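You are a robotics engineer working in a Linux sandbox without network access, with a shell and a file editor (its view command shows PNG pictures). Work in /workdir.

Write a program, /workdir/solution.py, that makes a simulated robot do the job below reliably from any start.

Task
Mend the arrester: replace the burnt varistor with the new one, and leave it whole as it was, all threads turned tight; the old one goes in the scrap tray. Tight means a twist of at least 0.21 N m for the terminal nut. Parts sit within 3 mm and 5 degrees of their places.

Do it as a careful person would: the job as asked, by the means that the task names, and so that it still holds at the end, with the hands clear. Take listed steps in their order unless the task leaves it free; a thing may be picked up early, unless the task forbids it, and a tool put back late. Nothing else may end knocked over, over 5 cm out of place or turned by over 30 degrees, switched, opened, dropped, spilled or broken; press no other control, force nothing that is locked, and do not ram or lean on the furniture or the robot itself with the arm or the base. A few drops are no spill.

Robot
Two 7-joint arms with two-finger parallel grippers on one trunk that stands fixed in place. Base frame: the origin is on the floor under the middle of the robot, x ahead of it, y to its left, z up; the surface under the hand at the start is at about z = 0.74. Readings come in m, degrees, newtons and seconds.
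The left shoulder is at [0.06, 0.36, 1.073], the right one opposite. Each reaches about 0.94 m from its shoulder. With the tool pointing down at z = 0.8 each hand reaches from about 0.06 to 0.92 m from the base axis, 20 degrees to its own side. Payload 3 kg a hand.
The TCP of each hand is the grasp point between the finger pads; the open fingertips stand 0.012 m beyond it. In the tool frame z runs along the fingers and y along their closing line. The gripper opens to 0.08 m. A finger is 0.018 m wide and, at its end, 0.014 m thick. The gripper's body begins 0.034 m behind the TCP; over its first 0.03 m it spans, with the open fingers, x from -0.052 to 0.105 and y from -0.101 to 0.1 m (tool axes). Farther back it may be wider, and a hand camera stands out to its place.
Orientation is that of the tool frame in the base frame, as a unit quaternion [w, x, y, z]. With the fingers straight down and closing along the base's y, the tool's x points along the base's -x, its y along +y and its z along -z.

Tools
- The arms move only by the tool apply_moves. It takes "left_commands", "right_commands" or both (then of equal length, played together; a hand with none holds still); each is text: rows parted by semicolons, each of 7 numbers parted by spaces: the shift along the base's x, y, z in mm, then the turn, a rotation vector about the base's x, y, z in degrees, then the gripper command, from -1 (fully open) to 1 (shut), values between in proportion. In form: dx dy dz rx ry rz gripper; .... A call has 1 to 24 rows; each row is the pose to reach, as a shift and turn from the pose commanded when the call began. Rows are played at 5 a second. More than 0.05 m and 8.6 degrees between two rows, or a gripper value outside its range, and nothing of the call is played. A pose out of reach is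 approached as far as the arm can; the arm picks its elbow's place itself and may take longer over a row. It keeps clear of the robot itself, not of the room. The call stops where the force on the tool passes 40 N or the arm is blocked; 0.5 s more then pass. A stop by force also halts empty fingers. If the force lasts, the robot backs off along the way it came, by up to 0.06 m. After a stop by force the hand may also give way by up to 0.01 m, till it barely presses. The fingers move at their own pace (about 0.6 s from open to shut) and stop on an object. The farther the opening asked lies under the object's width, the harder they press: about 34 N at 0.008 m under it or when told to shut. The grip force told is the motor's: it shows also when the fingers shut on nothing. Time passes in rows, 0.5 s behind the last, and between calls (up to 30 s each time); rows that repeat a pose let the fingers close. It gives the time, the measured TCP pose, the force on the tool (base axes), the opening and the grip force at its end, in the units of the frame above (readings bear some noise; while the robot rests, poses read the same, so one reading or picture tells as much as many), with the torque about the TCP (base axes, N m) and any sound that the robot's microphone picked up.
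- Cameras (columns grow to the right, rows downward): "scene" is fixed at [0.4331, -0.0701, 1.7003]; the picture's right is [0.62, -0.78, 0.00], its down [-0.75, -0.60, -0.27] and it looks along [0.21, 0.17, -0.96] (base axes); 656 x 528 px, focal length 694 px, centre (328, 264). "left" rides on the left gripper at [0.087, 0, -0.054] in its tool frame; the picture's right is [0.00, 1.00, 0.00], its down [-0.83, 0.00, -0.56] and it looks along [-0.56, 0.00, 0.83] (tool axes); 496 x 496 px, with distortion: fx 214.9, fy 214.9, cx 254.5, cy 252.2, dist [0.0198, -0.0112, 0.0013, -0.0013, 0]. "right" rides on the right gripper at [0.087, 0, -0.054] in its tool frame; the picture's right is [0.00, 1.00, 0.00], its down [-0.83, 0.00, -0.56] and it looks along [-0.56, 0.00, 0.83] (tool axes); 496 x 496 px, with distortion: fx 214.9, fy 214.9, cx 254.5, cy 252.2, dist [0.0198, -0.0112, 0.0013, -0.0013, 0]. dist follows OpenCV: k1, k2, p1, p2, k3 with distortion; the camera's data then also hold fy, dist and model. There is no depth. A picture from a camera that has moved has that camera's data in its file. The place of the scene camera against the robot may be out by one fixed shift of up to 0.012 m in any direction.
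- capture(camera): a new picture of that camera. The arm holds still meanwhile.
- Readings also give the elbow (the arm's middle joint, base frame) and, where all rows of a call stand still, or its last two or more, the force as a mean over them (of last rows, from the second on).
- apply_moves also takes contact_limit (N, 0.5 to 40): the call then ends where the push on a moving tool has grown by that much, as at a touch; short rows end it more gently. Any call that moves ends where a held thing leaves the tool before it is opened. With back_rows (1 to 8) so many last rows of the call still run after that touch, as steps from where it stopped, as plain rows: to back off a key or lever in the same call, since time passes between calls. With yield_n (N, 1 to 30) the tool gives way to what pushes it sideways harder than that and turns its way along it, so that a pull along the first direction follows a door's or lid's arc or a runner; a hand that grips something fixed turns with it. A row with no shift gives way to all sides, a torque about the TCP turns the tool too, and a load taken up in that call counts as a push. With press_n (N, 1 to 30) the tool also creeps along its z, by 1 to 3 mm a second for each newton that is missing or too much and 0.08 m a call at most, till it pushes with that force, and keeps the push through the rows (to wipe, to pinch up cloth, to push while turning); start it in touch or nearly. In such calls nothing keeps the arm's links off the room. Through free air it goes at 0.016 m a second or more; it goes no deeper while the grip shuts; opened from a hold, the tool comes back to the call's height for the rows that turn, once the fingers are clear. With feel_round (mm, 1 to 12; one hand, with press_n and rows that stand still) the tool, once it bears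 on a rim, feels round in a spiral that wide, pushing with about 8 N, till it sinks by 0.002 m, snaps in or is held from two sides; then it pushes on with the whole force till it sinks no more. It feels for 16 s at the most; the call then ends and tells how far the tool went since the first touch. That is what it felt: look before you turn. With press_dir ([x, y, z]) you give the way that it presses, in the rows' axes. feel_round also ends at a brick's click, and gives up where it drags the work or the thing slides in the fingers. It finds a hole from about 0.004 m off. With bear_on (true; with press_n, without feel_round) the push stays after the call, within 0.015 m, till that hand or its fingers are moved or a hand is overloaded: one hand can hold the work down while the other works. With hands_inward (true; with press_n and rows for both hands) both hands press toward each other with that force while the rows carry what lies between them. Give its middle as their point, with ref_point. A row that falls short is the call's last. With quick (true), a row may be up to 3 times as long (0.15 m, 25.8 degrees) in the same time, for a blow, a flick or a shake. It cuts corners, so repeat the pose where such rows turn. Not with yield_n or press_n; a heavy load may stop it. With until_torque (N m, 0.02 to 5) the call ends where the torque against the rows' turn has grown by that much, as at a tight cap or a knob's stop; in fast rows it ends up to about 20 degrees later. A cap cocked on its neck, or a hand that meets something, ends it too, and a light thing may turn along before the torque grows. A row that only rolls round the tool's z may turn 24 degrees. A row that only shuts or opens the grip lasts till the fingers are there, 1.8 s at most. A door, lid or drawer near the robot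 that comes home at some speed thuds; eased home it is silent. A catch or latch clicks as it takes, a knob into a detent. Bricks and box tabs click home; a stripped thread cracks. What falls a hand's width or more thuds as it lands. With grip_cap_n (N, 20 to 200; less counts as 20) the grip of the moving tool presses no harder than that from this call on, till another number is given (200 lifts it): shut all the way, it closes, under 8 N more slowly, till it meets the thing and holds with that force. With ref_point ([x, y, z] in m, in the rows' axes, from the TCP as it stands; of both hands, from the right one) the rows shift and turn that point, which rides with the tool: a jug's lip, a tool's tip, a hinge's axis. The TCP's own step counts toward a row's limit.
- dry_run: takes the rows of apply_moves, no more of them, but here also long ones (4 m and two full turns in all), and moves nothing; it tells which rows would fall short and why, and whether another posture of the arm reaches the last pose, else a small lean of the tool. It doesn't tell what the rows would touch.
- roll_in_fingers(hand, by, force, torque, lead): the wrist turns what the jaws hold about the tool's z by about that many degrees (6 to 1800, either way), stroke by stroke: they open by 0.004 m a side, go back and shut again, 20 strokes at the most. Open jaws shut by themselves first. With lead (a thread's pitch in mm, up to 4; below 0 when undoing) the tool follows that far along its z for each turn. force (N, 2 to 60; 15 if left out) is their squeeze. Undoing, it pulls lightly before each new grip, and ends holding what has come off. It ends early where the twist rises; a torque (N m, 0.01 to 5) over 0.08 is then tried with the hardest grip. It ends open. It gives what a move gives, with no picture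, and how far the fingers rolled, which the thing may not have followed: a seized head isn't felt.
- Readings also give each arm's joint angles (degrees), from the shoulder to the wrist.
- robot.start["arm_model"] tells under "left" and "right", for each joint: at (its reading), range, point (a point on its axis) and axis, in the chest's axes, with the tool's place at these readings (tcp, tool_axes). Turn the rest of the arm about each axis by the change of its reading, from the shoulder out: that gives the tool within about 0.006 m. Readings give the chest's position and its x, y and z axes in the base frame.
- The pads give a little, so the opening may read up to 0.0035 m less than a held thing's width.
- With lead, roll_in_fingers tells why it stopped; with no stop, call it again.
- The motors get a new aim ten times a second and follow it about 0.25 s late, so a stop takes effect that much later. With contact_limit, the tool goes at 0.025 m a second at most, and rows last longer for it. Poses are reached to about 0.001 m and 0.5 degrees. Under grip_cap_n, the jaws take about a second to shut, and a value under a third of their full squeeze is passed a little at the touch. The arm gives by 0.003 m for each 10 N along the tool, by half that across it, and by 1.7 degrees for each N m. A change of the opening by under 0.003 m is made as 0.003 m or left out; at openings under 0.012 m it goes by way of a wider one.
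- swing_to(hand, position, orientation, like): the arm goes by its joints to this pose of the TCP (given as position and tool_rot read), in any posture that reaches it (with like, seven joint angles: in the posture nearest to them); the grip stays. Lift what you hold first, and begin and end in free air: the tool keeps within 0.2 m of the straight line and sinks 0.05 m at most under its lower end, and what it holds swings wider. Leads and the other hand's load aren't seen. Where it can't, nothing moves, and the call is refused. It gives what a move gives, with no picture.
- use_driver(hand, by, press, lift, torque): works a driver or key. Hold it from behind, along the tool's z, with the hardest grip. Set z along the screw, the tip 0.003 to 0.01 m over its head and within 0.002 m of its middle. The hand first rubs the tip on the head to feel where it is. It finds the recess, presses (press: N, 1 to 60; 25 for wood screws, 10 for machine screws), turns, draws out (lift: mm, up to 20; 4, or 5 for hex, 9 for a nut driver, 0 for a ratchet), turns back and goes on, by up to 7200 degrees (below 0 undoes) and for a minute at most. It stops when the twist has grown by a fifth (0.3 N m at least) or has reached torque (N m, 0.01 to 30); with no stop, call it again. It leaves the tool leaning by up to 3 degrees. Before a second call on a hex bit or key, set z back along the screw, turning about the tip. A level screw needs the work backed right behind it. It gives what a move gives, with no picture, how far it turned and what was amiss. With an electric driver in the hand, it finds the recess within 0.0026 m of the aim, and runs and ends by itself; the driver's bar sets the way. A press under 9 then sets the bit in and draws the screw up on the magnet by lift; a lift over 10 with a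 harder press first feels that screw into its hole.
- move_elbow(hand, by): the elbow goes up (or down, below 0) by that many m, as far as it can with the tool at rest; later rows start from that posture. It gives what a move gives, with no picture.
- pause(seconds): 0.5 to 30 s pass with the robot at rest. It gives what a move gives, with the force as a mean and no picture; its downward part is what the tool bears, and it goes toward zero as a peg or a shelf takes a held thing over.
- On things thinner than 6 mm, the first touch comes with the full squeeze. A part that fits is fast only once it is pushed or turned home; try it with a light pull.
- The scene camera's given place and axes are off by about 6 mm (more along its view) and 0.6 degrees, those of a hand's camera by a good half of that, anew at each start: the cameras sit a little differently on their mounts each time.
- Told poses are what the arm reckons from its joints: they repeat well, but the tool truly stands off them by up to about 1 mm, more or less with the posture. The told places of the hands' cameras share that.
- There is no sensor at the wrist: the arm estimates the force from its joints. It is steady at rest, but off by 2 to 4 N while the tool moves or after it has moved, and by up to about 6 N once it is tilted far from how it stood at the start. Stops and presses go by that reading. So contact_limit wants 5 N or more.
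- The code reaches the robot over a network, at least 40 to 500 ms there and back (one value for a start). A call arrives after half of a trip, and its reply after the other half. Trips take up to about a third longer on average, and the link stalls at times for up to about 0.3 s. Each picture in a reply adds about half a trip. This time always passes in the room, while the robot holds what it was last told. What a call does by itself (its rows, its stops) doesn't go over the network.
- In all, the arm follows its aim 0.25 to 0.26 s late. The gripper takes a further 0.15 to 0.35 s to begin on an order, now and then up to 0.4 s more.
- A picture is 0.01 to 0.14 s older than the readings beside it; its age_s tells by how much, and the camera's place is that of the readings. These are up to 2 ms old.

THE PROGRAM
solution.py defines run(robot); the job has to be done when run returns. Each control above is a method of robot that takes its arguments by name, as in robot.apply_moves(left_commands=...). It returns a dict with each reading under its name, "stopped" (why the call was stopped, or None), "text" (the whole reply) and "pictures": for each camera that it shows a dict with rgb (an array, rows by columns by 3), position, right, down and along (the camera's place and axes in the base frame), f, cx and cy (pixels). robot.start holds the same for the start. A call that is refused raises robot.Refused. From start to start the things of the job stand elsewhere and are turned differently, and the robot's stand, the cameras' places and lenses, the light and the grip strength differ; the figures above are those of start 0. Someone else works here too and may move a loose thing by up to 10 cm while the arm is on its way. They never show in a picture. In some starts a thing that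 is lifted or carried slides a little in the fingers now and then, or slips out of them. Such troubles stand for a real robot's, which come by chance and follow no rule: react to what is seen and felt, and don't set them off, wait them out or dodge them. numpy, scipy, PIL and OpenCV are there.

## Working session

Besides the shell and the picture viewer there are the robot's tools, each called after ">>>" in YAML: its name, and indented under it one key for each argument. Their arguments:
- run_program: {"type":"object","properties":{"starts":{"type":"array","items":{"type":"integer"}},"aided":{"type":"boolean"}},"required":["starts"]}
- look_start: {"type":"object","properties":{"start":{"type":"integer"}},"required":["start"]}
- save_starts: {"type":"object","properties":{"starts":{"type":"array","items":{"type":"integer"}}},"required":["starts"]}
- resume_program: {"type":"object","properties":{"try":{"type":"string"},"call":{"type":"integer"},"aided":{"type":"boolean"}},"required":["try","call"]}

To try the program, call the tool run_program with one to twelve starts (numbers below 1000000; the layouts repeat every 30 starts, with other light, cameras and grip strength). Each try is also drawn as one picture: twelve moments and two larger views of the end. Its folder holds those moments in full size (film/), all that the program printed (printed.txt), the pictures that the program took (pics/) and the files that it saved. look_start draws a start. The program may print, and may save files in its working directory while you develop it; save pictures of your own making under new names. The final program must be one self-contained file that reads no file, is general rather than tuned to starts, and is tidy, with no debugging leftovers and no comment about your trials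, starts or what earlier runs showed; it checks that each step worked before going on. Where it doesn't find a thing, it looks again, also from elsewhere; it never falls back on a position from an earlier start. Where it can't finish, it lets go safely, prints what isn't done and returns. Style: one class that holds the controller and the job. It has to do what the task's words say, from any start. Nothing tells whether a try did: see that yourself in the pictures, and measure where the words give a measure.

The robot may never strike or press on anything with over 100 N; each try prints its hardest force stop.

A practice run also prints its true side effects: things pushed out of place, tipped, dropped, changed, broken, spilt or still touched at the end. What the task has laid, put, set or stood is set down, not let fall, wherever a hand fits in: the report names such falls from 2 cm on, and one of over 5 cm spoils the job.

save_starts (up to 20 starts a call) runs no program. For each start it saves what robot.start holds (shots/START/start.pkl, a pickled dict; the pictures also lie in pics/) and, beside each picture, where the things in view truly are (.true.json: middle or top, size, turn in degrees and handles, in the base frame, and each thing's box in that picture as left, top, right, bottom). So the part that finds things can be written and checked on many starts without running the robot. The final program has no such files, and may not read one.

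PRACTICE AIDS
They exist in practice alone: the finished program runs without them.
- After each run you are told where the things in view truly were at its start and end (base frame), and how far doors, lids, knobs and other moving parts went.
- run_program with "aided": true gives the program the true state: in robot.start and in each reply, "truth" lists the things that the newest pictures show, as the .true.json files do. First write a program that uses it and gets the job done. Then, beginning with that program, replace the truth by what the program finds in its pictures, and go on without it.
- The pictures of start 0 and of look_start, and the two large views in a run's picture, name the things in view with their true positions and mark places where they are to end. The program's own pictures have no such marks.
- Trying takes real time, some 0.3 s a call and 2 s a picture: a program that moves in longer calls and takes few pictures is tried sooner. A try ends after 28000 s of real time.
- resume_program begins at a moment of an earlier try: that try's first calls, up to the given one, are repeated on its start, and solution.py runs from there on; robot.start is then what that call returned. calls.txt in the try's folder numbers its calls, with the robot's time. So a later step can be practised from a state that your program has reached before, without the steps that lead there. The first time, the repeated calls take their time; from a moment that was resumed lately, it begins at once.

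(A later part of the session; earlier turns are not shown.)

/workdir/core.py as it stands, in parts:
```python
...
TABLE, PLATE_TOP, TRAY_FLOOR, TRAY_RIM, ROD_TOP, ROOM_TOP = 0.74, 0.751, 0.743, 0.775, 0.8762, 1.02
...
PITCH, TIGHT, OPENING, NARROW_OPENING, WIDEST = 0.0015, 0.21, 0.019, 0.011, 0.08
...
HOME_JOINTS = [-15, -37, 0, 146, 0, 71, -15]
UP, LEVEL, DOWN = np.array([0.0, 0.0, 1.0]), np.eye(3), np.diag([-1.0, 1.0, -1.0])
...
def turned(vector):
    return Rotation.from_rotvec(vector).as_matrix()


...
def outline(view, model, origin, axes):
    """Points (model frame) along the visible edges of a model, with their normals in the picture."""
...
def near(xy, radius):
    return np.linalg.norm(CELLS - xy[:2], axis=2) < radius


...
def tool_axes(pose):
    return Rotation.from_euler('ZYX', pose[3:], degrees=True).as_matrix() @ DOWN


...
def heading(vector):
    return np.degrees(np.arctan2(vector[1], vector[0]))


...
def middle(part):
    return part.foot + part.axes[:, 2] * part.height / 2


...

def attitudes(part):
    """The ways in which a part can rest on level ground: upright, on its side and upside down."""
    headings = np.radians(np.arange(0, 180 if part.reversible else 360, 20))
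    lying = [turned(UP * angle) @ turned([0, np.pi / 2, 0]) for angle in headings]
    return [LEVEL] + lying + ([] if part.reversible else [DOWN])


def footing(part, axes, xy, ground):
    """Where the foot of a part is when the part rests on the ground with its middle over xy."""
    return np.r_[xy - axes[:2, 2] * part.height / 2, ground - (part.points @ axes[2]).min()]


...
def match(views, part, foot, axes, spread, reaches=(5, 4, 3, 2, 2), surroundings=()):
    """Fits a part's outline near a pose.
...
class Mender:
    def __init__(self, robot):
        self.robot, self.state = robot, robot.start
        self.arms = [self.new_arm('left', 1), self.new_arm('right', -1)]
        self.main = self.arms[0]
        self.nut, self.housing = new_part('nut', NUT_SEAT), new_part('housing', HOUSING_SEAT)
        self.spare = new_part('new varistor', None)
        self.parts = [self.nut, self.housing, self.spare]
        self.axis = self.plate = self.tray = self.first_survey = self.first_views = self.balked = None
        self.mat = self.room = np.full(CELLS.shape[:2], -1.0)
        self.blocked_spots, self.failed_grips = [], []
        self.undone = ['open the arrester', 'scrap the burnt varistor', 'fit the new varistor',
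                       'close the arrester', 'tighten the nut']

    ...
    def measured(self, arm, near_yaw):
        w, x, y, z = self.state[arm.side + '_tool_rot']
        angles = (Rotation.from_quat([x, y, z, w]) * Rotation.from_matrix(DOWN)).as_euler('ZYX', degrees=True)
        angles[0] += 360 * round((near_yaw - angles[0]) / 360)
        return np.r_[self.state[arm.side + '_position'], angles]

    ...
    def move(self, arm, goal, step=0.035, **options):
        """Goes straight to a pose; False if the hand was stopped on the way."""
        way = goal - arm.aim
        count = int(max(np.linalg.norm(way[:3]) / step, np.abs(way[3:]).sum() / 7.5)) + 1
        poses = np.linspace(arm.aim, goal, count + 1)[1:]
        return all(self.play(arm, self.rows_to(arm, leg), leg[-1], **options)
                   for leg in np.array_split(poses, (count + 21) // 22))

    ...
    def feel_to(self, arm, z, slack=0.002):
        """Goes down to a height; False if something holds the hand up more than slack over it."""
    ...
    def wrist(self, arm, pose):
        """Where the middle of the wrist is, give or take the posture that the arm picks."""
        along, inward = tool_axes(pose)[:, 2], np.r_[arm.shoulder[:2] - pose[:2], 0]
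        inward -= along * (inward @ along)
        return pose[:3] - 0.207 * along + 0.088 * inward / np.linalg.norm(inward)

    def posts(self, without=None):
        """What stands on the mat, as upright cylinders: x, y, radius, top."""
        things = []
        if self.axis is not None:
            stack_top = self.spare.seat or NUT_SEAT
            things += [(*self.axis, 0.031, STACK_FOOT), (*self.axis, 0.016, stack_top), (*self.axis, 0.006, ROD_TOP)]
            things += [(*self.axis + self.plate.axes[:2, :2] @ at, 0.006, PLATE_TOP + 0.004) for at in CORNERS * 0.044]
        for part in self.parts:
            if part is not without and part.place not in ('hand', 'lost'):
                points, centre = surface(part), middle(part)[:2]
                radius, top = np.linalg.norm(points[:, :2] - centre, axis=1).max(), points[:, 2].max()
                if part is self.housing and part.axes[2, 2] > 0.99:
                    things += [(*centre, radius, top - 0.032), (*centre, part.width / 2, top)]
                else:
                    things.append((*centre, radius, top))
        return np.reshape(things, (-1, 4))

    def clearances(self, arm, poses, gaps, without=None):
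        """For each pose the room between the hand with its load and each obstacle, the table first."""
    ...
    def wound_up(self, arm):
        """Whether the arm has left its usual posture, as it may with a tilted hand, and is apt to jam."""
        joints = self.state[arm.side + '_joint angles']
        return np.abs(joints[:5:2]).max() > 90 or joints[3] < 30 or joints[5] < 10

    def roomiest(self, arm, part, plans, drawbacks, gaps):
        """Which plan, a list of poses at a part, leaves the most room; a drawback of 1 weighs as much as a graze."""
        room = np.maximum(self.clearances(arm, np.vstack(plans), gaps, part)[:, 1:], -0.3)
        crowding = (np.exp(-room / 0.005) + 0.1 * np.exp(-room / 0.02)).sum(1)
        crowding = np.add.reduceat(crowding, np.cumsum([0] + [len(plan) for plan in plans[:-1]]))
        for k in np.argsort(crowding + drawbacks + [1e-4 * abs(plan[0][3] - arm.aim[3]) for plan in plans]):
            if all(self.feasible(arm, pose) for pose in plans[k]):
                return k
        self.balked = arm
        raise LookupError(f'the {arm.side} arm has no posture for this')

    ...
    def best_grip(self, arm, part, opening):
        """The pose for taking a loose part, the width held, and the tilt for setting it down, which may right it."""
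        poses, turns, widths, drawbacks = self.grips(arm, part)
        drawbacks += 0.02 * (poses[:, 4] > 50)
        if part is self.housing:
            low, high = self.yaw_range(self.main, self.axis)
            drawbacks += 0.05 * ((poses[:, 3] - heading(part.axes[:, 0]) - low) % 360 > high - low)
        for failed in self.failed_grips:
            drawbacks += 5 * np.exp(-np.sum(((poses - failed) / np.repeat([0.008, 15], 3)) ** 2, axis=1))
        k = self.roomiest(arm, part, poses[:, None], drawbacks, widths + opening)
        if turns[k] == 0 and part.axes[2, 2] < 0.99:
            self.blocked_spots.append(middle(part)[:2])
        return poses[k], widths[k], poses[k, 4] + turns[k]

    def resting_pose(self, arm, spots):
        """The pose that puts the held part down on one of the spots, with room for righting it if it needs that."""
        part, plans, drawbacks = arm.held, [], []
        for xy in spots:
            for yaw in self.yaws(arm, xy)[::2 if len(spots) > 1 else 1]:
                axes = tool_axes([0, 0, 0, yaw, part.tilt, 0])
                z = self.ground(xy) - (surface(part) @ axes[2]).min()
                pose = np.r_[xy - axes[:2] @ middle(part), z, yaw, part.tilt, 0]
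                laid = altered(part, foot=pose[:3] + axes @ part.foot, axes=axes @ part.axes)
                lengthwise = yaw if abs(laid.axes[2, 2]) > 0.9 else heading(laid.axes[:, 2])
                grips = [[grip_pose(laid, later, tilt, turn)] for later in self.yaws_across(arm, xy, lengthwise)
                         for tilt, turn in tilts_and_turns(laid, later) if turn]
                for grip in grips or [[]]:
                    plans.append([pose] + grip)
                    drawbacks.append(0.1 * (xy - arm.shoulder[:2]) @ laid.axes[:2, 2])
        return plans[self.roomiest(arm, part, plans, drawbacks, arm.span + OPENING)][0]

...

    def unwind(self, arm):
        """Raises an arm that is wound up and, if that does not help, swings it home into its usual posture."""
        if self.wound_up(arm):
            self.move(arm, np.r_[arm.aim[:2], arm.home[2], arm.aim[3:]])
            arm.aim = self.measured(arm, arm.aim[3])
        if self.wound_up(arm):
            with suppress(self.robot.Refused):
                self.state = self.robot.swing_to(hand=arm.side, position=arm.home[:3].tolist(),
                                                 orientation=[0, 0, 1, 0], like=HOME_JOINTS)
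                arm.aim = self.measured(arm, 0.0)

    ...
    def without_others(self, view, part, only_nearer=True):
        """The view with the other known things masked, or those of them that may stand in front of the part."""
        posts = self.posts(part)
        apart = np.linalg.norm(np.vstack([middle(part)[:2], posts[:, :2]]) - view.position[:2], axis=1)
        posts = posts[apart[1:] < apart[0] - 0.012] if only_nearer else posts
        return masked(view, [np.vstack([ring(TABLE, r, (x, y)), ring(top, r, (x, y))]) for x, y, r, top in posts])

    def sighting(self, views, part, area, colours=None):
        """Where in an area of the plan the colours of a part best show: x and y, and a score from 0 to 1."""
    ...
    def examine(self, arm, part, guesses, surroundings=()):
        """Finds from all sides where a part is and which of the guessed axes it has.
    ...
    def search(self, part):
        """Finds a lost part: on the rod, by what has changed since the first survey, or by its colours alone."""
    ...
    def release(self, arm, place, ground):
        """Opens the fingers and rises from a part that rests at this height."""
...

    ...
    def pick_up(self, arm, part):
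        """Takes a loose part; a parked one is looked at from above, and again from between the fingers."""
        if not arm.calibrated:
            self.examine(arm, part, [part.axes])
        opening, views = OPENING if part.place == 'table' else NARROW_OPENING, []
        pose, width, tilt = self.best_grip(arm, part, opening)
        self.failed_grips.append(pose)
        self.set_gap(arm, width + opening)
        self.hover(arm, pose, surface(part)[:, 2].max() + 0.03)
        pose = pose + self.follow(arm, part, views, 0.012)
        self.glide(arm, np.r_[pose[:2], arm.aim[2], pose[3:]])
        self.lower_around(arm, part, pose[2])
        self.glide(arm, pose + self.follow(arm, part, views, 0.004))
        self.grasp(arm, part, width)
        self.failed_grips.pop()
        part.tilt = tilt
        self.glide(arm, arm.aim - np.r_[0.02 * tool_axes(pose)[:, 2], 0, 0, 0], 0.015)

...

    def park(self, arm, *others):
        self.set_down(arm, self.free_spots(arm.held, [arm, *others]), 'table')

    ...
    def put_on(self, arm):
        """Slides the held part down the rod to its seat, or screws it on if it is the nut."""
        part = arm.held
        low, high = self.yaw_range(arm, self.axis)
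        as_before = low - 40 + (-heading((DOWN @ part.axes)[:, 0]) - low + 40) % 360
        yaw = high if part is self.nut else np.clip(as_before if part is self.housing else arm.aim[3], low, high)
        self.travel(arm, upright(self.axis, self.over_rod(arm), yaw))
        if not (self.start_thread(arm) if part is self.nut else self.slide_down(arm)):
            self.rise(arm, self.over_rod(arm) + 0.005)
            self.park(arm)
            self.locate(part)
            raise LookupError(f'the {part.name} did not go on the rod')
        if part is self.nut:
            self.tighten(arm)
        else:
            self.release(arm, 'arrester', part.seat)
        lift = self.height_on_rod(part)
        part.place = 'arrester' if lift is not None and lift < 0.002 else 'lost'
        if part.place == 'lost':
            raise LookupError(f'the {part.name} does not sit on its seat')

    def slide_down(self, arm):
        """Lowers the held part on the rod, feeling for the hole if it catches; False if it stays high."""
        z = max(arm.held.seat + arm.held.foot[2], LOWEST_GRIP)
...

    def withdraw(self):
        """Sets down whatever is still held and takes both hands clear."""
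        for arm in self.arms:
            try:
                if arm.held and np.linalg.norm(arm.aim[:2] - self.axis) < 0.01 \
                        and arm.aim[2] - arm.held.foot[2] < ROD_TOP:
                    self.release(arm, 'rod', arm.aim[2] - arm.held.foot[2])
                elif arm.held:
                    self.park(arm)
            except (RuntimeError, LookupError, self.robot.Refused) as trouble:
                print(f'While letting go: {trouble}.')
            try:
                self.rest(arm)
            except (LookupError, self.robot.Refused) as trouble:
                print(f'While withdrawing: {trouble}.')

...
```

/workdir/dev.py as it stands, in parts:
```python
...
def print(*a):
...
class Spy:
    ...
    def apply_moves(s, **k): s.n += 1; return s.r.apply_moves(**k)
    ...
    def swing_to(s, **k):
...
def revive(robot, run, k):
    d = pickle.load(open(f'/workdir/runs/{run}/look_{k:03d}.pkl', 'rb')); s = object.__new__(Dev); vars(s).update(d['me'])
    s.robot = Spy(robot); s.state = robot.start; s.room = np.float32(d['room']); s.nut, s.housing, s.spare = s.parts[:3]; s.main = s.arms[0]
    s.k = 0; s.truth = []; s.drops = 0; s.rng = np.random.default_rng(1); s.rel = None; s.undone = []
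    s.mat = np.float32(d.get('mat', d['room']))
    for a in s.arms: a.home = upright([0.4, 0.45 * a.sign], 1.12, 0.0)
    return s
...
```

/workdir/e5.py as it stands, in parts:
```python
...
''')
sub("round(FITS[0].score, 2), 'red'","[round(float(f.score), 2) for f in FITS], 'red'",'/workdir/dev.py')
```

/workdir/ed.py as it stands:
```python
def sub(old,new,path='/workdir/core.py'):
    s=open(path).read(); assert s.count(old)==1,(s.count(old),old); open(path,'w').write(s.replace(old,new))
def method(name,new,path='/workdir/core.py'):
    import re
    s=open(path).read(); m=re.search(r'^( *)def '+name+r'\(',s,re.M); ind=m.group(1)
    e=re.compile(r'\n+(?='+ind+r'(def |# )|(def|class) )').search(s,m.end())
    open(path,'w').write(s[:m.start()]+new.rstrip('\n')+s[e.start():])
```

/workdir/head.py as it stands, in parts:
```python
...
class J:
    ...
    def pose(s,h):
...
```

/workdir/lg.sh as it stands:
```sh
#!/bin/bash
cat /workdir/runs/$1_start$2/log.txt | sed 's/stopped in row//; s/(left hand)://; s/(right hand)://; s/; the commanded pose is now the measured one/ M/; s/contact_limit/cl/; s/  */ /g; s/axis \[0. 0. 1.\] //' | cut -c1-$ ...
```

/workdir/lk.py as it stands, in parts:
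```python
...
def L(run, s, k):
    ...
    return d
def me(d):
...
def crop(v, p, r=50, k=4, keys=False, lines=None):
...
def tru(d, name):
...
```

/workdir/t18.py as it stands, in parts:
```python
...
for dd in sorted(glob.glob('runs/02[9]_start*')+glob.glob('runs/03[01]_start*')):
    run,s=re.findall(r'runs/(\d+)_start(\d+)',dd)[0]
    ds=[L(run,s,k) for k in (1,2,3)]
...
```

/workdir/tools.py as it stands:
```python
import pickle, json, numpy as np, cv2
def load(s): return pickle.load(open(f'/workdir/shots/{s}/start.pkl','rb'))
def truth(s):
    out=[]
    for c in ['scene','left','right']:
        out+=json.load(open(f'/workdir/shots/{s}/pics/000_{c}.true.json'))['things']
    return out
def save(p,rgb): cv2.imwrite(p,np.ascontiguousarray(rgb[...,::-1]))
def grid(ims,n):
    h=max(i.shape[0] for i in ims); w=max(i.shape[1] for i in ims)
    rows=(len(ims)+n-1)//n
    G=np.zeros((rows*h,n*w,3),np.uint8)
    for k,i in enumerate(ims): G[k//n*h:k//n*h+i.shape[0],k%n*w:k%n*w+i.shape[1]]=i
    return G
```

```bash
cd /workdir && ./lg.sh 042 3 200 | awk '/DROP/{c++} c>=1' | grep -v "play {'cl'" | cut -c1-190 | head -48; grep -c "SWING" runs/042_start*/log.txt
```

```text
[71 146s] DROP nut [639. 284. 840. 79. 49. 0.]
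Trying again: the nut slipped out of the fingers.
[83 168s] tray#10 True [0.698, -0.038] []
[83 168s] sighting#10 nut [0.62 0.18] 0.96 no truth
[94 184s] examine#14 left nut [618.9 175.2 749.4] [('178/-44', 0.74, 192), ('3/-146', 0.75, 104)] no truth
[94 184s] == carry nut astray -> table
[95 184s] grip left [616. 175. 759. 7. -35. 0.] w 31 then 55 room 4.0
[103 205s] grasp left nut [615.8 174.6 759.2 6.9 -35. 0. ] gap 0.0312 N 38.7
[107 206s] rest at [540. 387. 759. -13. 55. 0.] room 41.0
[129 245s] examine#18 left nut [523.6 363.4 756. ] [('90/167', 0.67, 120), ('87/-14', 0.59, 71)] err [-0.4 0.4 0. ] tilt 90 yaw 77
[129 245s] == carry nut astray -> table
[130 245s] grip left [514. 366. 759. -13. -35. 0.] w 31 then 55 room 76.0
[138 267s] grasp left nut [514.1 365.7 759.4 -13.4 -35. 0.1] gap 0.0312 N 39.3
[140 268s] rest at [ 528. 388. 759. -133. 55. 0.] room 65.0
 SWING 298.7 None [-14.4, -37.5, -0.3, 146.5, -0.4, 70.8, -14.7] [0.3996, 0.4502, 1.1199]
[162 314s] examine#22 left nut [530.6 390.7 748.8] [('1/28', 0.87, 206), ('179/-150', 0.56, 99)] err [ 0.6 -0.3 -0.2] tilt 0 yaw -30
[162 314s] == carry housing arrester -> table
[168 330s] grasp left housing [ 700.2 180. 858. -150.7 0.1 0. ] gap 0.0465 N 38.5
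[169 333s] rest at [660. 310. 834. -81. 0. 0.] room 67.0
[173 341s] DROP housing [ 669. 281. 855. -151. -38. 0.]
Trying again: the housing slipped out of the fingers.
[185 360s] sighting#25 housing [0.63 0.27] 0.89 err [ -7.3 -9.4 -45. ] tilt 39 yaw -88
 SWING 366.9 None [-14.6, -37.6, -0.3, 146.6, 0.0, 70.7, -14.9] [0.3998, 0.4501, 1.1197]
[198 382s] examine#29 left housing [631.7 269.6 791.5] [('3/-24', 0.2, -302), ('101/-161', 0.19, -303)] err [-7.3 -9.4 -3.5] tilt 39 yaw -88
Trying again: the housing was not where it seemed to be.
[204 409s] sighting#32 housing [0.63 0.27] 0.68 err [ -8.5 -10.5 -45. ] tilt 39 yaw -88
 SWING 415.5 None [-14.7, -37.6, -0.1, 146.6, -0.1, 70.7, -14.8] [0.3998, 0.4502, 1.12]
[217 430s] examine#36 left housing [630.5 268.5 791.5] [('90/26', 0.19, -296), ('91/118', 0.18, -299)] err [ -8.5 -10.5 -3.5] tilt 39 yaw -88
Trying again: the housing was not where it seemed to be.
[223 456s] sighting#39 housing [0.63 0.27] 0.67 err [ -8.7 -10.6 -45. ] tilt 39 yaw -88
 SWING 462.6 None [-14.7, -37.3, -0.2, 146.3, 0.0, 71.0, -14.9] [0.3999, 0.4505, 1.1201]
[236 477s] examine#43 left housing [630.3 268.4 791.5] [('91/37', 0.2, -283), ('3/-41', 0.21, -294)] err [ -8.7 -10.6 -3.5] tilt 39 yaw -88
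Trying again: the housing was not where it seemed to be.
[242 503s] sighting#46 housing [0.63 0.27] 0.67 err [ -9.3 -10.5 -45. ] tilt 39 yaw -88
 SWING 509.4 None [-14.5, -37.4, -0.2, 146.4, -0.2, 71.1, -14.6] [0.3997, 0.4497, 1.1203]
[255 524s] examine#50 left housing [629.7 268.5 791.5] [('91/37', 0.2, -276), ('83/-119', 0.19, -300)] err [ -9.3 -10.5 -3.5] tilt 39 yaw -88
Trying again: the housing was not where it seemed to be.
[261 550s] sighting#53 housing [0.63 0.27] 0.71 err [ -6.4 -9.6 -45. ] tilt 39 yaw -88
 SWING 556.0 None [-14.6, -37.3, -0.1, 146.4, -0.3, 71.0, -14.6] [0.3999, 0.4502, 1.1197]
[274 570s] examine#57 left housing [632.6 269.4 791.5] [('86/40', 0.18, -299), ('98/-162', 0.19, -300)] err [-6.4 -9.6 -3.5] tilt 39 yaw -88
Trying again: the housing was not where it seemed to be.
Giving up: the housing is nowhere to be seen. Not done: open the arrester, scrap the burnt varistor, fit the new varistor, close the arrester, tighten the nut.
joints [-140. -54. -65. 75. -62. 16. -196.] [ 78. 53. 138. 146. 58. 92. 94.]
runs/042_start10/log.txt:2
runs/042_start16/log.txt:2
runs/042_start19/log.txt:3
runs/042_start21/log.txt:2
runs/042_start25/log.txt:3
runs/042_start27/log.txt:1
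runs/042_start3/log.txt:6
runs/042_start41/log.txt:1
```

```bash
cd /workdir && sed -n '145,150p' runs/042_start27/calls.txt; sed -n '341,345p' runs/042_start16/calls.txt; cat > solution.py <<'P'
import numpy as np
def run(robot):
    st = robot.start
    if 'left_position' not in st: st = robot.pause(seconds=0.5)
    p = np.array(st['left_position']); print(p, st['left_joint angles'], st['left_finger_gap'])
    like = [-15, -37, 0, 146, 0, 71, -15]
    tries = [('home', [.4, .45, 1.12], like), ('home1.2', [.4, .45, 1.2], like), ('in place', [p[0], p[1], p[2]], like), ('front1.12', [.55, .3, 1.12], like),
             ('front1.25', [.55, .3, 1.25], like), ('home1.05', [.4, .45, 1.05], like), ('front1.05', [.55, .3, 1.05], like), ('home1.0', [.4, .45, 1.0], like), ('front1.0', [.55, .3, 1.0], like), ('home nolike', [.4, .45, 1.12], None), ('front.95', [.5, .3, .95], like)]
    for name, pos, lk in tries:
        try:
            r = robot.swing_to(hand='left', position=list(map(float, pos)), orientation=[0, 0, 1, 0], **({'like': lk} if lk else {}))
            print(name, 'OK', r['t'], r['stopped'], r['left_joint angles'], r['left_finger_gap']); break
        except robot.Refused as e: print(name, 'refused', e)
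P
```

```text
145 264.9 s dry_run
146 268.4 s apply_moves
147 269.5 s apply_moves
148 270.0 s dry_run
149 270.2 s dry_run
150 270.4 s dry_run
341 575.6 s apply_moves
342 576.5 s apply_moves
343 576.8 s dry_run
344 576.9 s dry_run
345 577.0 s dry_run
```

>>> resume_program:
  try: "042_start27"
  call: 148

```text
start 27: the program ran to its end; ended at 272 s after 11 calls; force stops 0; side effects: arr nut is still touched; picture: runs/043_start27/film.png
truly, at the start (base frame, m): varistor middle [0.64, 0.219, 0.751], turned -147.0 degrees; arrester housing middle [0.55, 0.13, 0.815], turned -90.0 degrees; terminal nut middle [0.55, 0.13, 0.876], turned -90.0 degrees; scrap tray top [0.474, -0.033, 0.743], turned -84.0 degrees; spark guard middle [0.57, 0.565, 0.824], turned -90.0 degrees; dome nut middle [0.43, 0.53, 0.752], turned -90.0 degrees; dome nut middle [0.43, 0.605, 0.752], turned -90.0 degrees; tail resistor middle [0.555, -0.27, 0.787], turned -75.0 degrees; blue capacitor middle [0.64, -0.27, 0.787], turned -102.0 degrees; leaflet middle [0.801, 0.045, 0.873], turned -90.0 degrees; scrap tray middle [0.474, -0.033, 0.757], turned -84.0 degrees
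truly, at the end (base frame, m): varistor middle [0.64, 0.219, 0.751], turned -147.0 degrees; arrester housing middle [0.55, 0.13, 0.815], turned -90.0 degrees; terminal nut middle [0.398, 0.348, 1.086], turned -94.0 degrees; scrap tray top [0.474, -0.033, 0.743], turned -84.0 degrees; connecting cup middle [0.47, -0.43, 0.757], turned -90.0 degrees; spark guard middle [0.57, 0.565, 0.824], turned -90.0 degrees; dome nut middle [0.43, 0.53, 0.752], turned -90.0 degrees; connecting cup middle [0.47, -0.35, 0.757], turned -70.0 degrees; connecting cup middle [0.555, -0.43, 0.757], turned -80.0 degrees; connecting cup middle [0.555, -0.35, 0.757], turned -105.0 degrees; tail resistor middle [0.555, -0.27, 0.787], turned -75.0 degrees; yellow capacitor middle [0.64, -0.43, 0.787], turned -95.0 degrees; connecting cup middle [0.47, -0.27, 0.757], turned -98.0 degrees; dome nut middle [0.43, 0.605, 0.752], turned -90.0 degrees; support insulator middle [0.64, -0.35, 0.787], turned -82.0 degrees
[0.3887 0.348  1.0895] [18.4, -34.4, -8.2, 147.1, 163.4, -32.6, -161.6] 0.0312
home refused it found no way there; nothing moved
home1.2 refused it found no way there; nothing moved
in place refused it found no way there; nothing moved
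front1.12 refused it found no way there; nothing moved
front1.25 refused it found no way there; nothing moved
home1.05 refused it found no way there; nothing moved
front1.05 refused it found no way there; nothing moved
home1.0 refused it found no way there; nothing moved
front1.0 refused it found no way there; nothing moved
home nolike refused it found no way there; nothing moved
front.95 refused it found no way there; nothing moved
```

```bash
cd /workdir && cat > solution.py <<'P'
import numpy as np
def run(robot):
    st = robot.pause(seconds=0.5)
    like = [-15, -37, 0, 146, 0, 71, -15]
    def attempt(name, pos, rot, lk):
        try:
            r = robot.swing_to(hand='left', position=list(map(float, pos)), orientation=list(rot), **({'like': lk} if lk else {}))
            print(name, 'OK', r['t'], r['stopped'], r['left_joint angles'], r['left_finger_gap']); return True
        except robot.Refused as e: print(name, 'refused', e)
    def series(tag):
        st = robot.pause(seconds=0.5); print(tag, st['left_position'], st['left_joint angles'])
        return attempt(tag + ' home', [.4, .45, 1.12], [0, 0, 1, 0], like) or attempt(tag + ' same rot', [.5, .4, 1.12], st['left_tool_rot'], like)
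    if series('as is'): return
    for k in range(3):
        robot.apply_moves(left_commands='0 0 -25 0 0 0 1;0 0 -50 0 0 0 1')
        if series(f'down {k}'): return
    robot.apply_moves(left_commands='0 0 0 0 0 0 -1')
    series('open')
P
```

```text
(no output)
```

>>> resume_program:
  try: "042_start27"
  call: 148

```text
start 27: the program ran to its end; ended at 288 s after 19 calls; force stops 0; side effects: none; picture: runs/044_start27/film.png
truly, at the start (base frame, m): varistor middle [0.64, 0.219, 0.751], turned -147.0 degrees; arrester housing middle [0.55, 0.13, 0.815], turned -90.0 degrees; terminal nut middle [0.55, 0.13, 0.876], turned -90.0 degrees; scrap tray top [0.474, -0.033, 0.743], turned -84.0 degrees; spark guard middle [0.57, 0.565, 0.824], turned -90.0 degrees; dome nut middle [0.43, 0.53, 0.752], turned -90.0 degrees; dome nut middle [0.43, 0.605, 0.752], turned -90.0 degrees; tail resistor middle [0.555, -0.27, 0.787], turned -75.0 degrees; blue capacitor middle [0.64, -0.27, 0.787], turned -102.0 degrees; leaflet middle [0.801, 0.045, 0.873], turned -90.0 degrees; scrap tray middle [0.474, -0.033, 0.757], turned -84.0 degrees
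truly, at the end (base frame, m): varistor middle [0.64, 0.219, 0.751], turned -147.0 degrees; arrester housing middle [0.55, 0.13, 0.815], turned -90.0 degrees; terminal nut middle [0.399, 0.348, 0.756], turned -94.0 degrees; scrap tray top [0.474, -0.033, 0.743], turned -84.0 degrees; spark guard middle [0.57, 0.565, 0.824], turned -90.0 degrees; connecting cup middle [0.47, -0.43, 0.757], turned -90.0 degrees; dome nut middle [0.43, 0.53, 0.752], turned -90.0 degrees; connecting cup middle [0.47, -0.35, 0.757], turned -70.0 degrees; dome nut middle [0.43, 0.605, 0.752], turned -90.0 degrees; connecting cup middle [0.555, -0.43, 0.757], turned -80.0 degrees; connecting cup middle [0.555, -0.35, 0.757], turned -105.0 degrees; tail resistor middle [0.555, -0.27, 0.787], turned -75.0 degrees; yellow capacitor middle [0.64, -0.43, 0.787], turned -95.0 degrees; connecting cup middle [0.47, -0.27, 0.757], turned -98.0 degrees; support insulator middle [0.64, -0.35, 0.787], turned -82.0 degrees
as is [0.3886, 0.348, 1.0895] [18.4, -34.4, -8.2, 147.1, 163.4, -32.6, -161.6]
as is home refused it found no way there; nothing moved
as is same rot refused it found no way there; nothing moved
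down 0 [0.3889, 0.3484, 1.0382] [22.7, -32.2, -9.4, 153.9, 153.3, -25.0, -148.8]
down 0 home refused it found no way there; nothing moved
down 0 same rot refused it found no way there; nothing moved
down 1 [0.3892, 0.348, 0.9883] [19.4, -27.5, -4.1, 159.7, 145.0, -15.6, -136.6]
down 1 home refused it found no way there; nothing moved
down 1 same rot refused it found no way there; nothing moved
down 2 [0.3888, 0.3481, 0.9389] [-0.3, -21.3, 15.8, 163.3, 145.2, -3.3, -132.6]
down 2 home refused it found no way there; nothing moved
down 2 same rot refused it found no way there; nothing moved
open [0.3889, 0.3482, 0.9388] [-0.4, -21.3, 15.9, 163.3, 145.2, -3.3, -132.6]
open home OK 287.6 None [-14.7, -37.4, -0.2, 146.4, -0.2, 71.0, -14.5] 0.0799
```

```bash
cd /workdir && python - <<'P'
from ed import *
method('attitudes','''def attitudes(part):
    """The ways in which a part can rest on level ground: upright, on its side, leaning on a rim and upside down."""
    headings = np.radians(np.arange(0, 180 if part.reversible else 360, 20))
    leans = np.radians([90] if part.reversible else [90, 39])
    fallen = [turned(UP * angle) @ turned([0, lean, 0]) for lean in leans for angle in headings]
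    return [LEVEL] + fallen + ([] if part.reversible else [DOWN])

''')
sub('''    def posts(self, without=None):''','''    def flip_risk(self, arm, pose):
        """From 0 to 2: how much a tilted hand points beyond the forearm's line, so that the wrist turns over."""
        if pose[4] == 0:
            return 0.0
        reach = self.wrist(arm, pose) - arm.shoulder
        span = np.linalg.norm(reach)
        dip = np.arcsin(-reach[2] / span) + np.arccos(min((span ** 2 + 0.048) / (0.786 * span), 1)) + 0.21
        along = tool_axes(pose)[:, 2] @ turned(UP * np.radians(heading(reach))) @ turned([0, dip, 0])
        return np.clip((heading([-along[2], abs(along[1])]) - 100) / 40, 0, 2)

    def posts(self, without=None):''')
sub('''        room = np.maximum(self.clearances(arm, np.vstack(plans), gaps, part)[:, 1:], -0.3)
        crowding = (np.exp(-room / 0.005) + 0.1 * np.exp(-room / 0.02)).sum(1)
        crowding = np.add.reduceat(crowding, np.cumsum([0] + [len(plan) for plan in plans[:-1]]))
        for k in np.argsort(crowding + drawbacks + [1e-4 * abs(plan[0][3] - arm.aim[3]) for plan in plans]):
''','''        poses = np.vstack(plans)
        room = np.maximum(self.clearances(arm, poses, gaps, part)[:, 1:], -0.3)
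        costs = (np.exp(-room / 0.005) + 0.1 * np.exp(-room / 0.02)).sum(1) + [self.flip_risk(arm, p) for p in poses]
        costs = np.add.reduceat(costs, np.cumsum([0] + [len(plan) for plan in plans[:-1]]))
        for k in np.argsort(costs + drawbacks + [1e-4 * abs(plan[0][3] - arm.aim[3]) for plan in plans]):
''')
sub("part, plans, drawbacks = arm.held, [], []\n","part, plans = arm.held, []\n")
sub('''                for grip in grips or [[]]:
                    plans.append([pose] + grip)
                    drawbacks.append(0.1 * (xy - arm.shoulder[:2]) @ laid.axes[:2, 2])
        return plans[self.roomiest(arm, part, plans, drawbacks, arm.span + OPENING)][0]''','''                plans += [[pose] + grip for grip in grips or [[]]]
        return plans[self.roomiest(arm, part, plans, 0.0, arm.span + OPENING)][0]''')
sub("joints[3] < 30 or joints[5] < 10","joints[3] < 30 or joints[5] < 0")
method('unwind', '''    def unwind(self, arm):
        """Raises an empty hand whose arm is wound up, and swings it home into the usual posture."""
        if self.wound_up(arm) and not arm.held:
            self.move(arm, np.r_[arm.aim[:2], arm.home[2], arm.aim[3:]])
            with suppress(self.robot.Refused):
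                self.state = self.robot.swing_to(hand=arm.side, position=arm.home[:3].tolist(),
                                                 orientation=[0, 0, 1, 0], like=HOME_JOINTS)
                arm.aim = arm.home
            arm.aim = self.measured(arm, arm.aim[3])
''')
sub('''    def park(self, arm, *others):''','''    def lay_down(self, arm):
        """Lowers the held part right where the hand is, till it rests, and lets go."""
        self.feel_to(arm, TABLE)
        self.release(arm, 'lost', TABLE)

    def park(self, arm, *others):''')
sub('''                if part.place == 'lost':
                    self.search(part)
                else:''','''                if part.place == 'lost':
                    self.search(part)
                elif self.balked and self.balked.held and self.wound_up(self.balked):
                    self.lay_down(self.balked)
                else:''')
sub("        self.failed_grips.pop()\n","")
s=open('core.py').read().replace('failed_grips','tried_grips').replace('for failed in self.tried_grips','for tried in self.tried_grips').replace('(poses - failed)','(poses - tried)'); open('core.py','w').write(s)
method('withdraw','''    def empty_hand(self, arm):
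        """Leaves the held part on the rod if it is there, or else on the mat."""
        foot = arm.aim[2] - arm.held.foot[2]
        if np.linalg.norm(arm.aim[:2] - self.axis) < 0.01 and foot < ROD_TOP:
            return self.release(arm, 'rod', foot)
        with suppress(LookupError):
            self.park(arm)
        if arm.held:
            self.lay_down(arm)

    def withdraw(self):
        """Sets down whatever is still held and takes both hands clear."""
        for arm in self.arms:
            for step in [self.empty_hand, self.rest] if arm.held else [self.rest]:
                try:
                    step(arm)
                except (RuntimeError, LookupError, self.robot.Refused) as trouble:
                    print(f'While withdrawing: {trouble}.')
''')
for f in ('dev.py','lk.py'):
    s=open(f).read().replace('failed_grips','tried_grips'); open(f,'w').write(s)
sub("    for a in s.arms: a.home","    vars(s).setdefault('tried_grips', [])\n    for a in s.arms: a.home",'/workdir/dev.py')
P
grep -n -A3 "^def attitudes" core.py | head -3; sed -n '/^def attitudes/,/^def colour_fit/p' core.py; awk 'length>120' core.py
cat > t22.py <<'P'
from lk import *
import re, sys, glob, time
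cases=[]
for f in sorted(glob.glob('runs/0[34]*_start*/log.txt')):
    run,s=re.search(r'runs/(\d+)_start(\d+)',f).groups()
    if int(run) in (32,33,35,36,37,39,40,41): continue
    for l in open(f):
        m=re.search(r"examine#(\d+) (left|right) (nut|housing) .*\('(\d+)/.*tilt (\d+)",l)
        if m and int(m[1])>7: cases.append((run,int(s),int(m[1]),m[3],int(m[5]),l.strip()[l.index('[(')-1:][:45]))
pick=[];seen={}
for c in cases[::-1]:
    key=(c[3],round(c[4]/20)); seen[key]=seen.get(key,0)+1
    if seen[key]<=(6 if c[3]=='nut' else 3): pick.append(c)
for run,s,k,name,tilt,old in sorted(pick,key=lambda c:c[3:5])[int(sys.argv[1])::2]:
    ds=[L(run,s,j) for j in range(k-3,k+1)]; m=me(ds[-1]); arm=[a for a in m.arms if a.side==ds[-1]['side']][0]
    part=[p for p in m.parts if p.name==name][0]; m.circle=lambda a,p:[d['v'] for d in ds]
    fits=[]; om=core.match
    def mm(*a,**k): f=om(*a,**k); fits.append(f); return f
    core.match=mm; t=time.time()
    try: m.examine(arm,part,attitudes(part)); r='ok'
    except LookupError as e: r='MISS'
    core.match=om; f=max(fits,key=lambda f:f.merit); lean=np.degrees(np.arccos(f.axes[2,2]))
    print(run,s,k,name,'true',tilt,'fit',round(lean),r,round(f.score,2),round(f.merit),f'{time.time()-t:.0f}s','BAD' if abs(lean-tilt)>12 else '','| old',old,flush=True)
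P
(OMP_NUM_THREADS=1 python t22.py 0 > o0.txt 2>&1 &  OMP_NUM_THREADS=1 python t22.py 1 > o1.txt 2>&1; wait); sort -k4,4 -k6,6n o0.txt o1.txt
```

```text
318:def attitudes(part):
319-    """The ways in which a part can rest on level ground: upright, on its side, leaning on a rim and upside down."""
320-    headings = np.radians(np.arange(0, 180 if part.reversible else 360, 20))
def attitudes(part):
    """The ways in which a part can rest on level ground: upright, on its side, leaning on a rim and upside down."""
    headings = np.radians(np.arange(0, 180 if part.reversible else 360, 20))
    leans = np.radians([90] if part.reversible else [90, 39])
    fallen = [turned(UP * angle) @ turned([0, lean, 0]) for lean in leans for angle in headings]
    return [LEVEL] + fallen + ([] if part.reversible else [DOWN])


def footing(part, axes, xy, ground):
    """Where the foot of a part is when the part rests on the ground with its middle over xy."""
    return np.r_[xy - axes[:2, 2] * part.height / 2, ground - (part.points @ axes[2]).min()]


def colour_fit(views, part, foot, axes):
038 17 26 housing true 0 fit 0 ok 0.78 376 7s  | old  [('0/-20', 0.78, 376), ('180/-127', 0.24, -2
042 21 25 housing true 0 fit 1 ok 0.64 219 7s  | old  [('1/-13', 0.64, 219), ('176/-178', 0.26, -2
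042 25 64 housing true 0 fit 0 ok 0.79 402 8s  | old  [('0/-57', 0.79, 402), ('178/65', 0.25, -268
042 3 43 housing true 39 fit 29 MISS 0.26 -223 21s  | old  [('91/37', 0.2, -283), ('3/-41', 0.21, -294)
042 3 50 housing true 39 fit 29 MISS 0.25 -228 22s  | old  [('91/37', 0.2, -276), ('83/-119', 0.19, -30
042 3 57 housing true 39 fit 31 MISS 0.25 -233 23s  | old  [('86/40', 0.18, -299), ('98/-162', 0.19, -3
042 25 56 housing true 89 fit 88 ok 0.57 134 6s  | old  [('88/28', 0.57, 134), ('96/-143', 0.32, -15
042 21 21 housing true 90 fit 90 ok 0.5 58 21s  | old  [('90/-151', 0.5, 58), ('87/19', 0.26, -218)
042 25 60 housing true 90 fit 88 ok 0.52 90 25s  | old  [('88/-153', 0.52, 90), ('88/18', 0.27, -254
042 19 31 nut true 0 fit 2 ok 0.88 145 3s  | old  [('1/120', 0.87, 140), ('179/-55', 0.53, 48)
042 19 39 nut true 0 fit 1 ok 0.9 150 3s  | old  [('1/-170', 0.9, 150), ('179/-11', 0.56, 69)
042 19 45 nut true 0 fit 1 ok 0.89 203 4s  | old  [('1/0', 0.89, 203), ('180/-111', 0.57, 93)]
042 19 62 nut true 0 fit 1 ok 0.91 207 3s  | old  [('1/-16', 0.91, 207), ('179/161', 0.6, 116)
042 21 60 nut true 0 fit 1 ok 0.82 175 4s  | old  [('0/-28', 0.8, 169), ('179/174', 0.49, 32)]
042 3 22 nut true 0 fit 1 ok 0.87 206 4s  | old  [('1/28', 0.87, 206), ('179/-150', 0.56, 99)
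034 16 14 nut true 41 fit 43 ok 0.76 97 3s  | old  [('6/151', 0.6, 49), ('67/127', 0.59, 41)] e
042 10 18 nut true 90 fit 91 ok 0.72 134 3s  | old  [('91/-167', 0.72, 134), ('88/14', 0.65, 97)
042 19 58 nut true 90 fit 91 ok 0.78 158 4s  | old  [('91/76', 0.78, 158), ('87/-103', 0.61, 75)
042 21 56 nut true 90 fit 92 ok 0.56 59 3s  | old  [('92/-160', 0.56, 59), ('88/21', 0.52, 36)]
042 27 18 nut true 90 fit 90 ok 0.7 115 4s  | old  [('90/177', 0.7, 115), ('91/-4', 0.59, 63)] 
042 3 18 nut true 90 fit 90 ok 0.67 120 4s  | old  [('90/167', 0.67, 120), ('87/-14', 0.59, 71)
034 19 14 nut true 180 fit 0 ok 0.89 91 3s BAD | old  [('0/150', 0.89, 91), ('159/145', 0.57, 45)]
042 19 54 nut true 180 fit 180 ok 0.76 253 4s  | old  [('180/140', 0.76, 253), ('1/-172', 0.81, 16
042 21 14 nut true 180 fit 3 ok 0.72 119 3s BAD | old  [('3/-85', 0.72, 119), ('180/78', 0.59, 115)
042 27 14 nut true 180 fit 177 ok 0.65 108 3s  | old  [('177/-43', 0.65, 108), ('1/167', 0.75, 85)
```

```bash
cd /workdir && cp core.py core_v7a.py && cat > t20.py <<'P'
from lk import *
ims=[]
ds=[L('042',3,k) for k in (26,27,28,29)]; m=me(ds[-1]); part=m.housing
T=tru(ds[0],'arrester housing'); print(T, middle(part))
views=[m.without_others(d['v'],part) for d in ds]
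c=np.array([.639,.279,.795]); best=[]
for h in range(0,360,20):
    A=turned(UP*np.radians(h))@turned([0,np.radians(39),0])
    f=match(views,part,c-A[:,2]*part.height/2,A,[.003]*3+[.1]*3,(8,7,6,5,4,3,2,2)); best.append((f.merit,h,f))
_,h,f=max(best,key=lambda b:b[0]); print(h,f.score,f.merit,f.foot+f.axes[:,2]*part.height/2,np.degrees(np.arccos(f.axes[2,2])), footing(part,f.axes,c[:2],TABLE)+f.axes[:,2]*part.height/2)
for col in (None,):
    print(m.sighting([d['v'] for d in ds],part,near(middle(part),.045)))
for v in views:
    pts,_=outline(v,part.model,f.foot,f.axes)
    ims.append(crop(v,c,r=110,k=2,lines=pts@f.axes.T+f.foot))
save('v/a.png', grid(ims,4))
P
python t20.py
```

```text
[{'name': 'arrester housing', 'centre': [0.639, 0.279, 0.795], 'size': [0.066, 0.066, 0.103], 'yaw': -88.0, 'tilt': 39, 'foot_top_z': [0.725, 0.864]}] [0.63165385 0.26961538 0.7915    ]
40 0.7045075125208681 304.8999999999999 [0.63913717 0.27897946 0.79454843] 38.39874629389067 [0.639      0.279      0.79494257]
(array([0.63155612, 0.26931122]), 0.8469350337982178)
```

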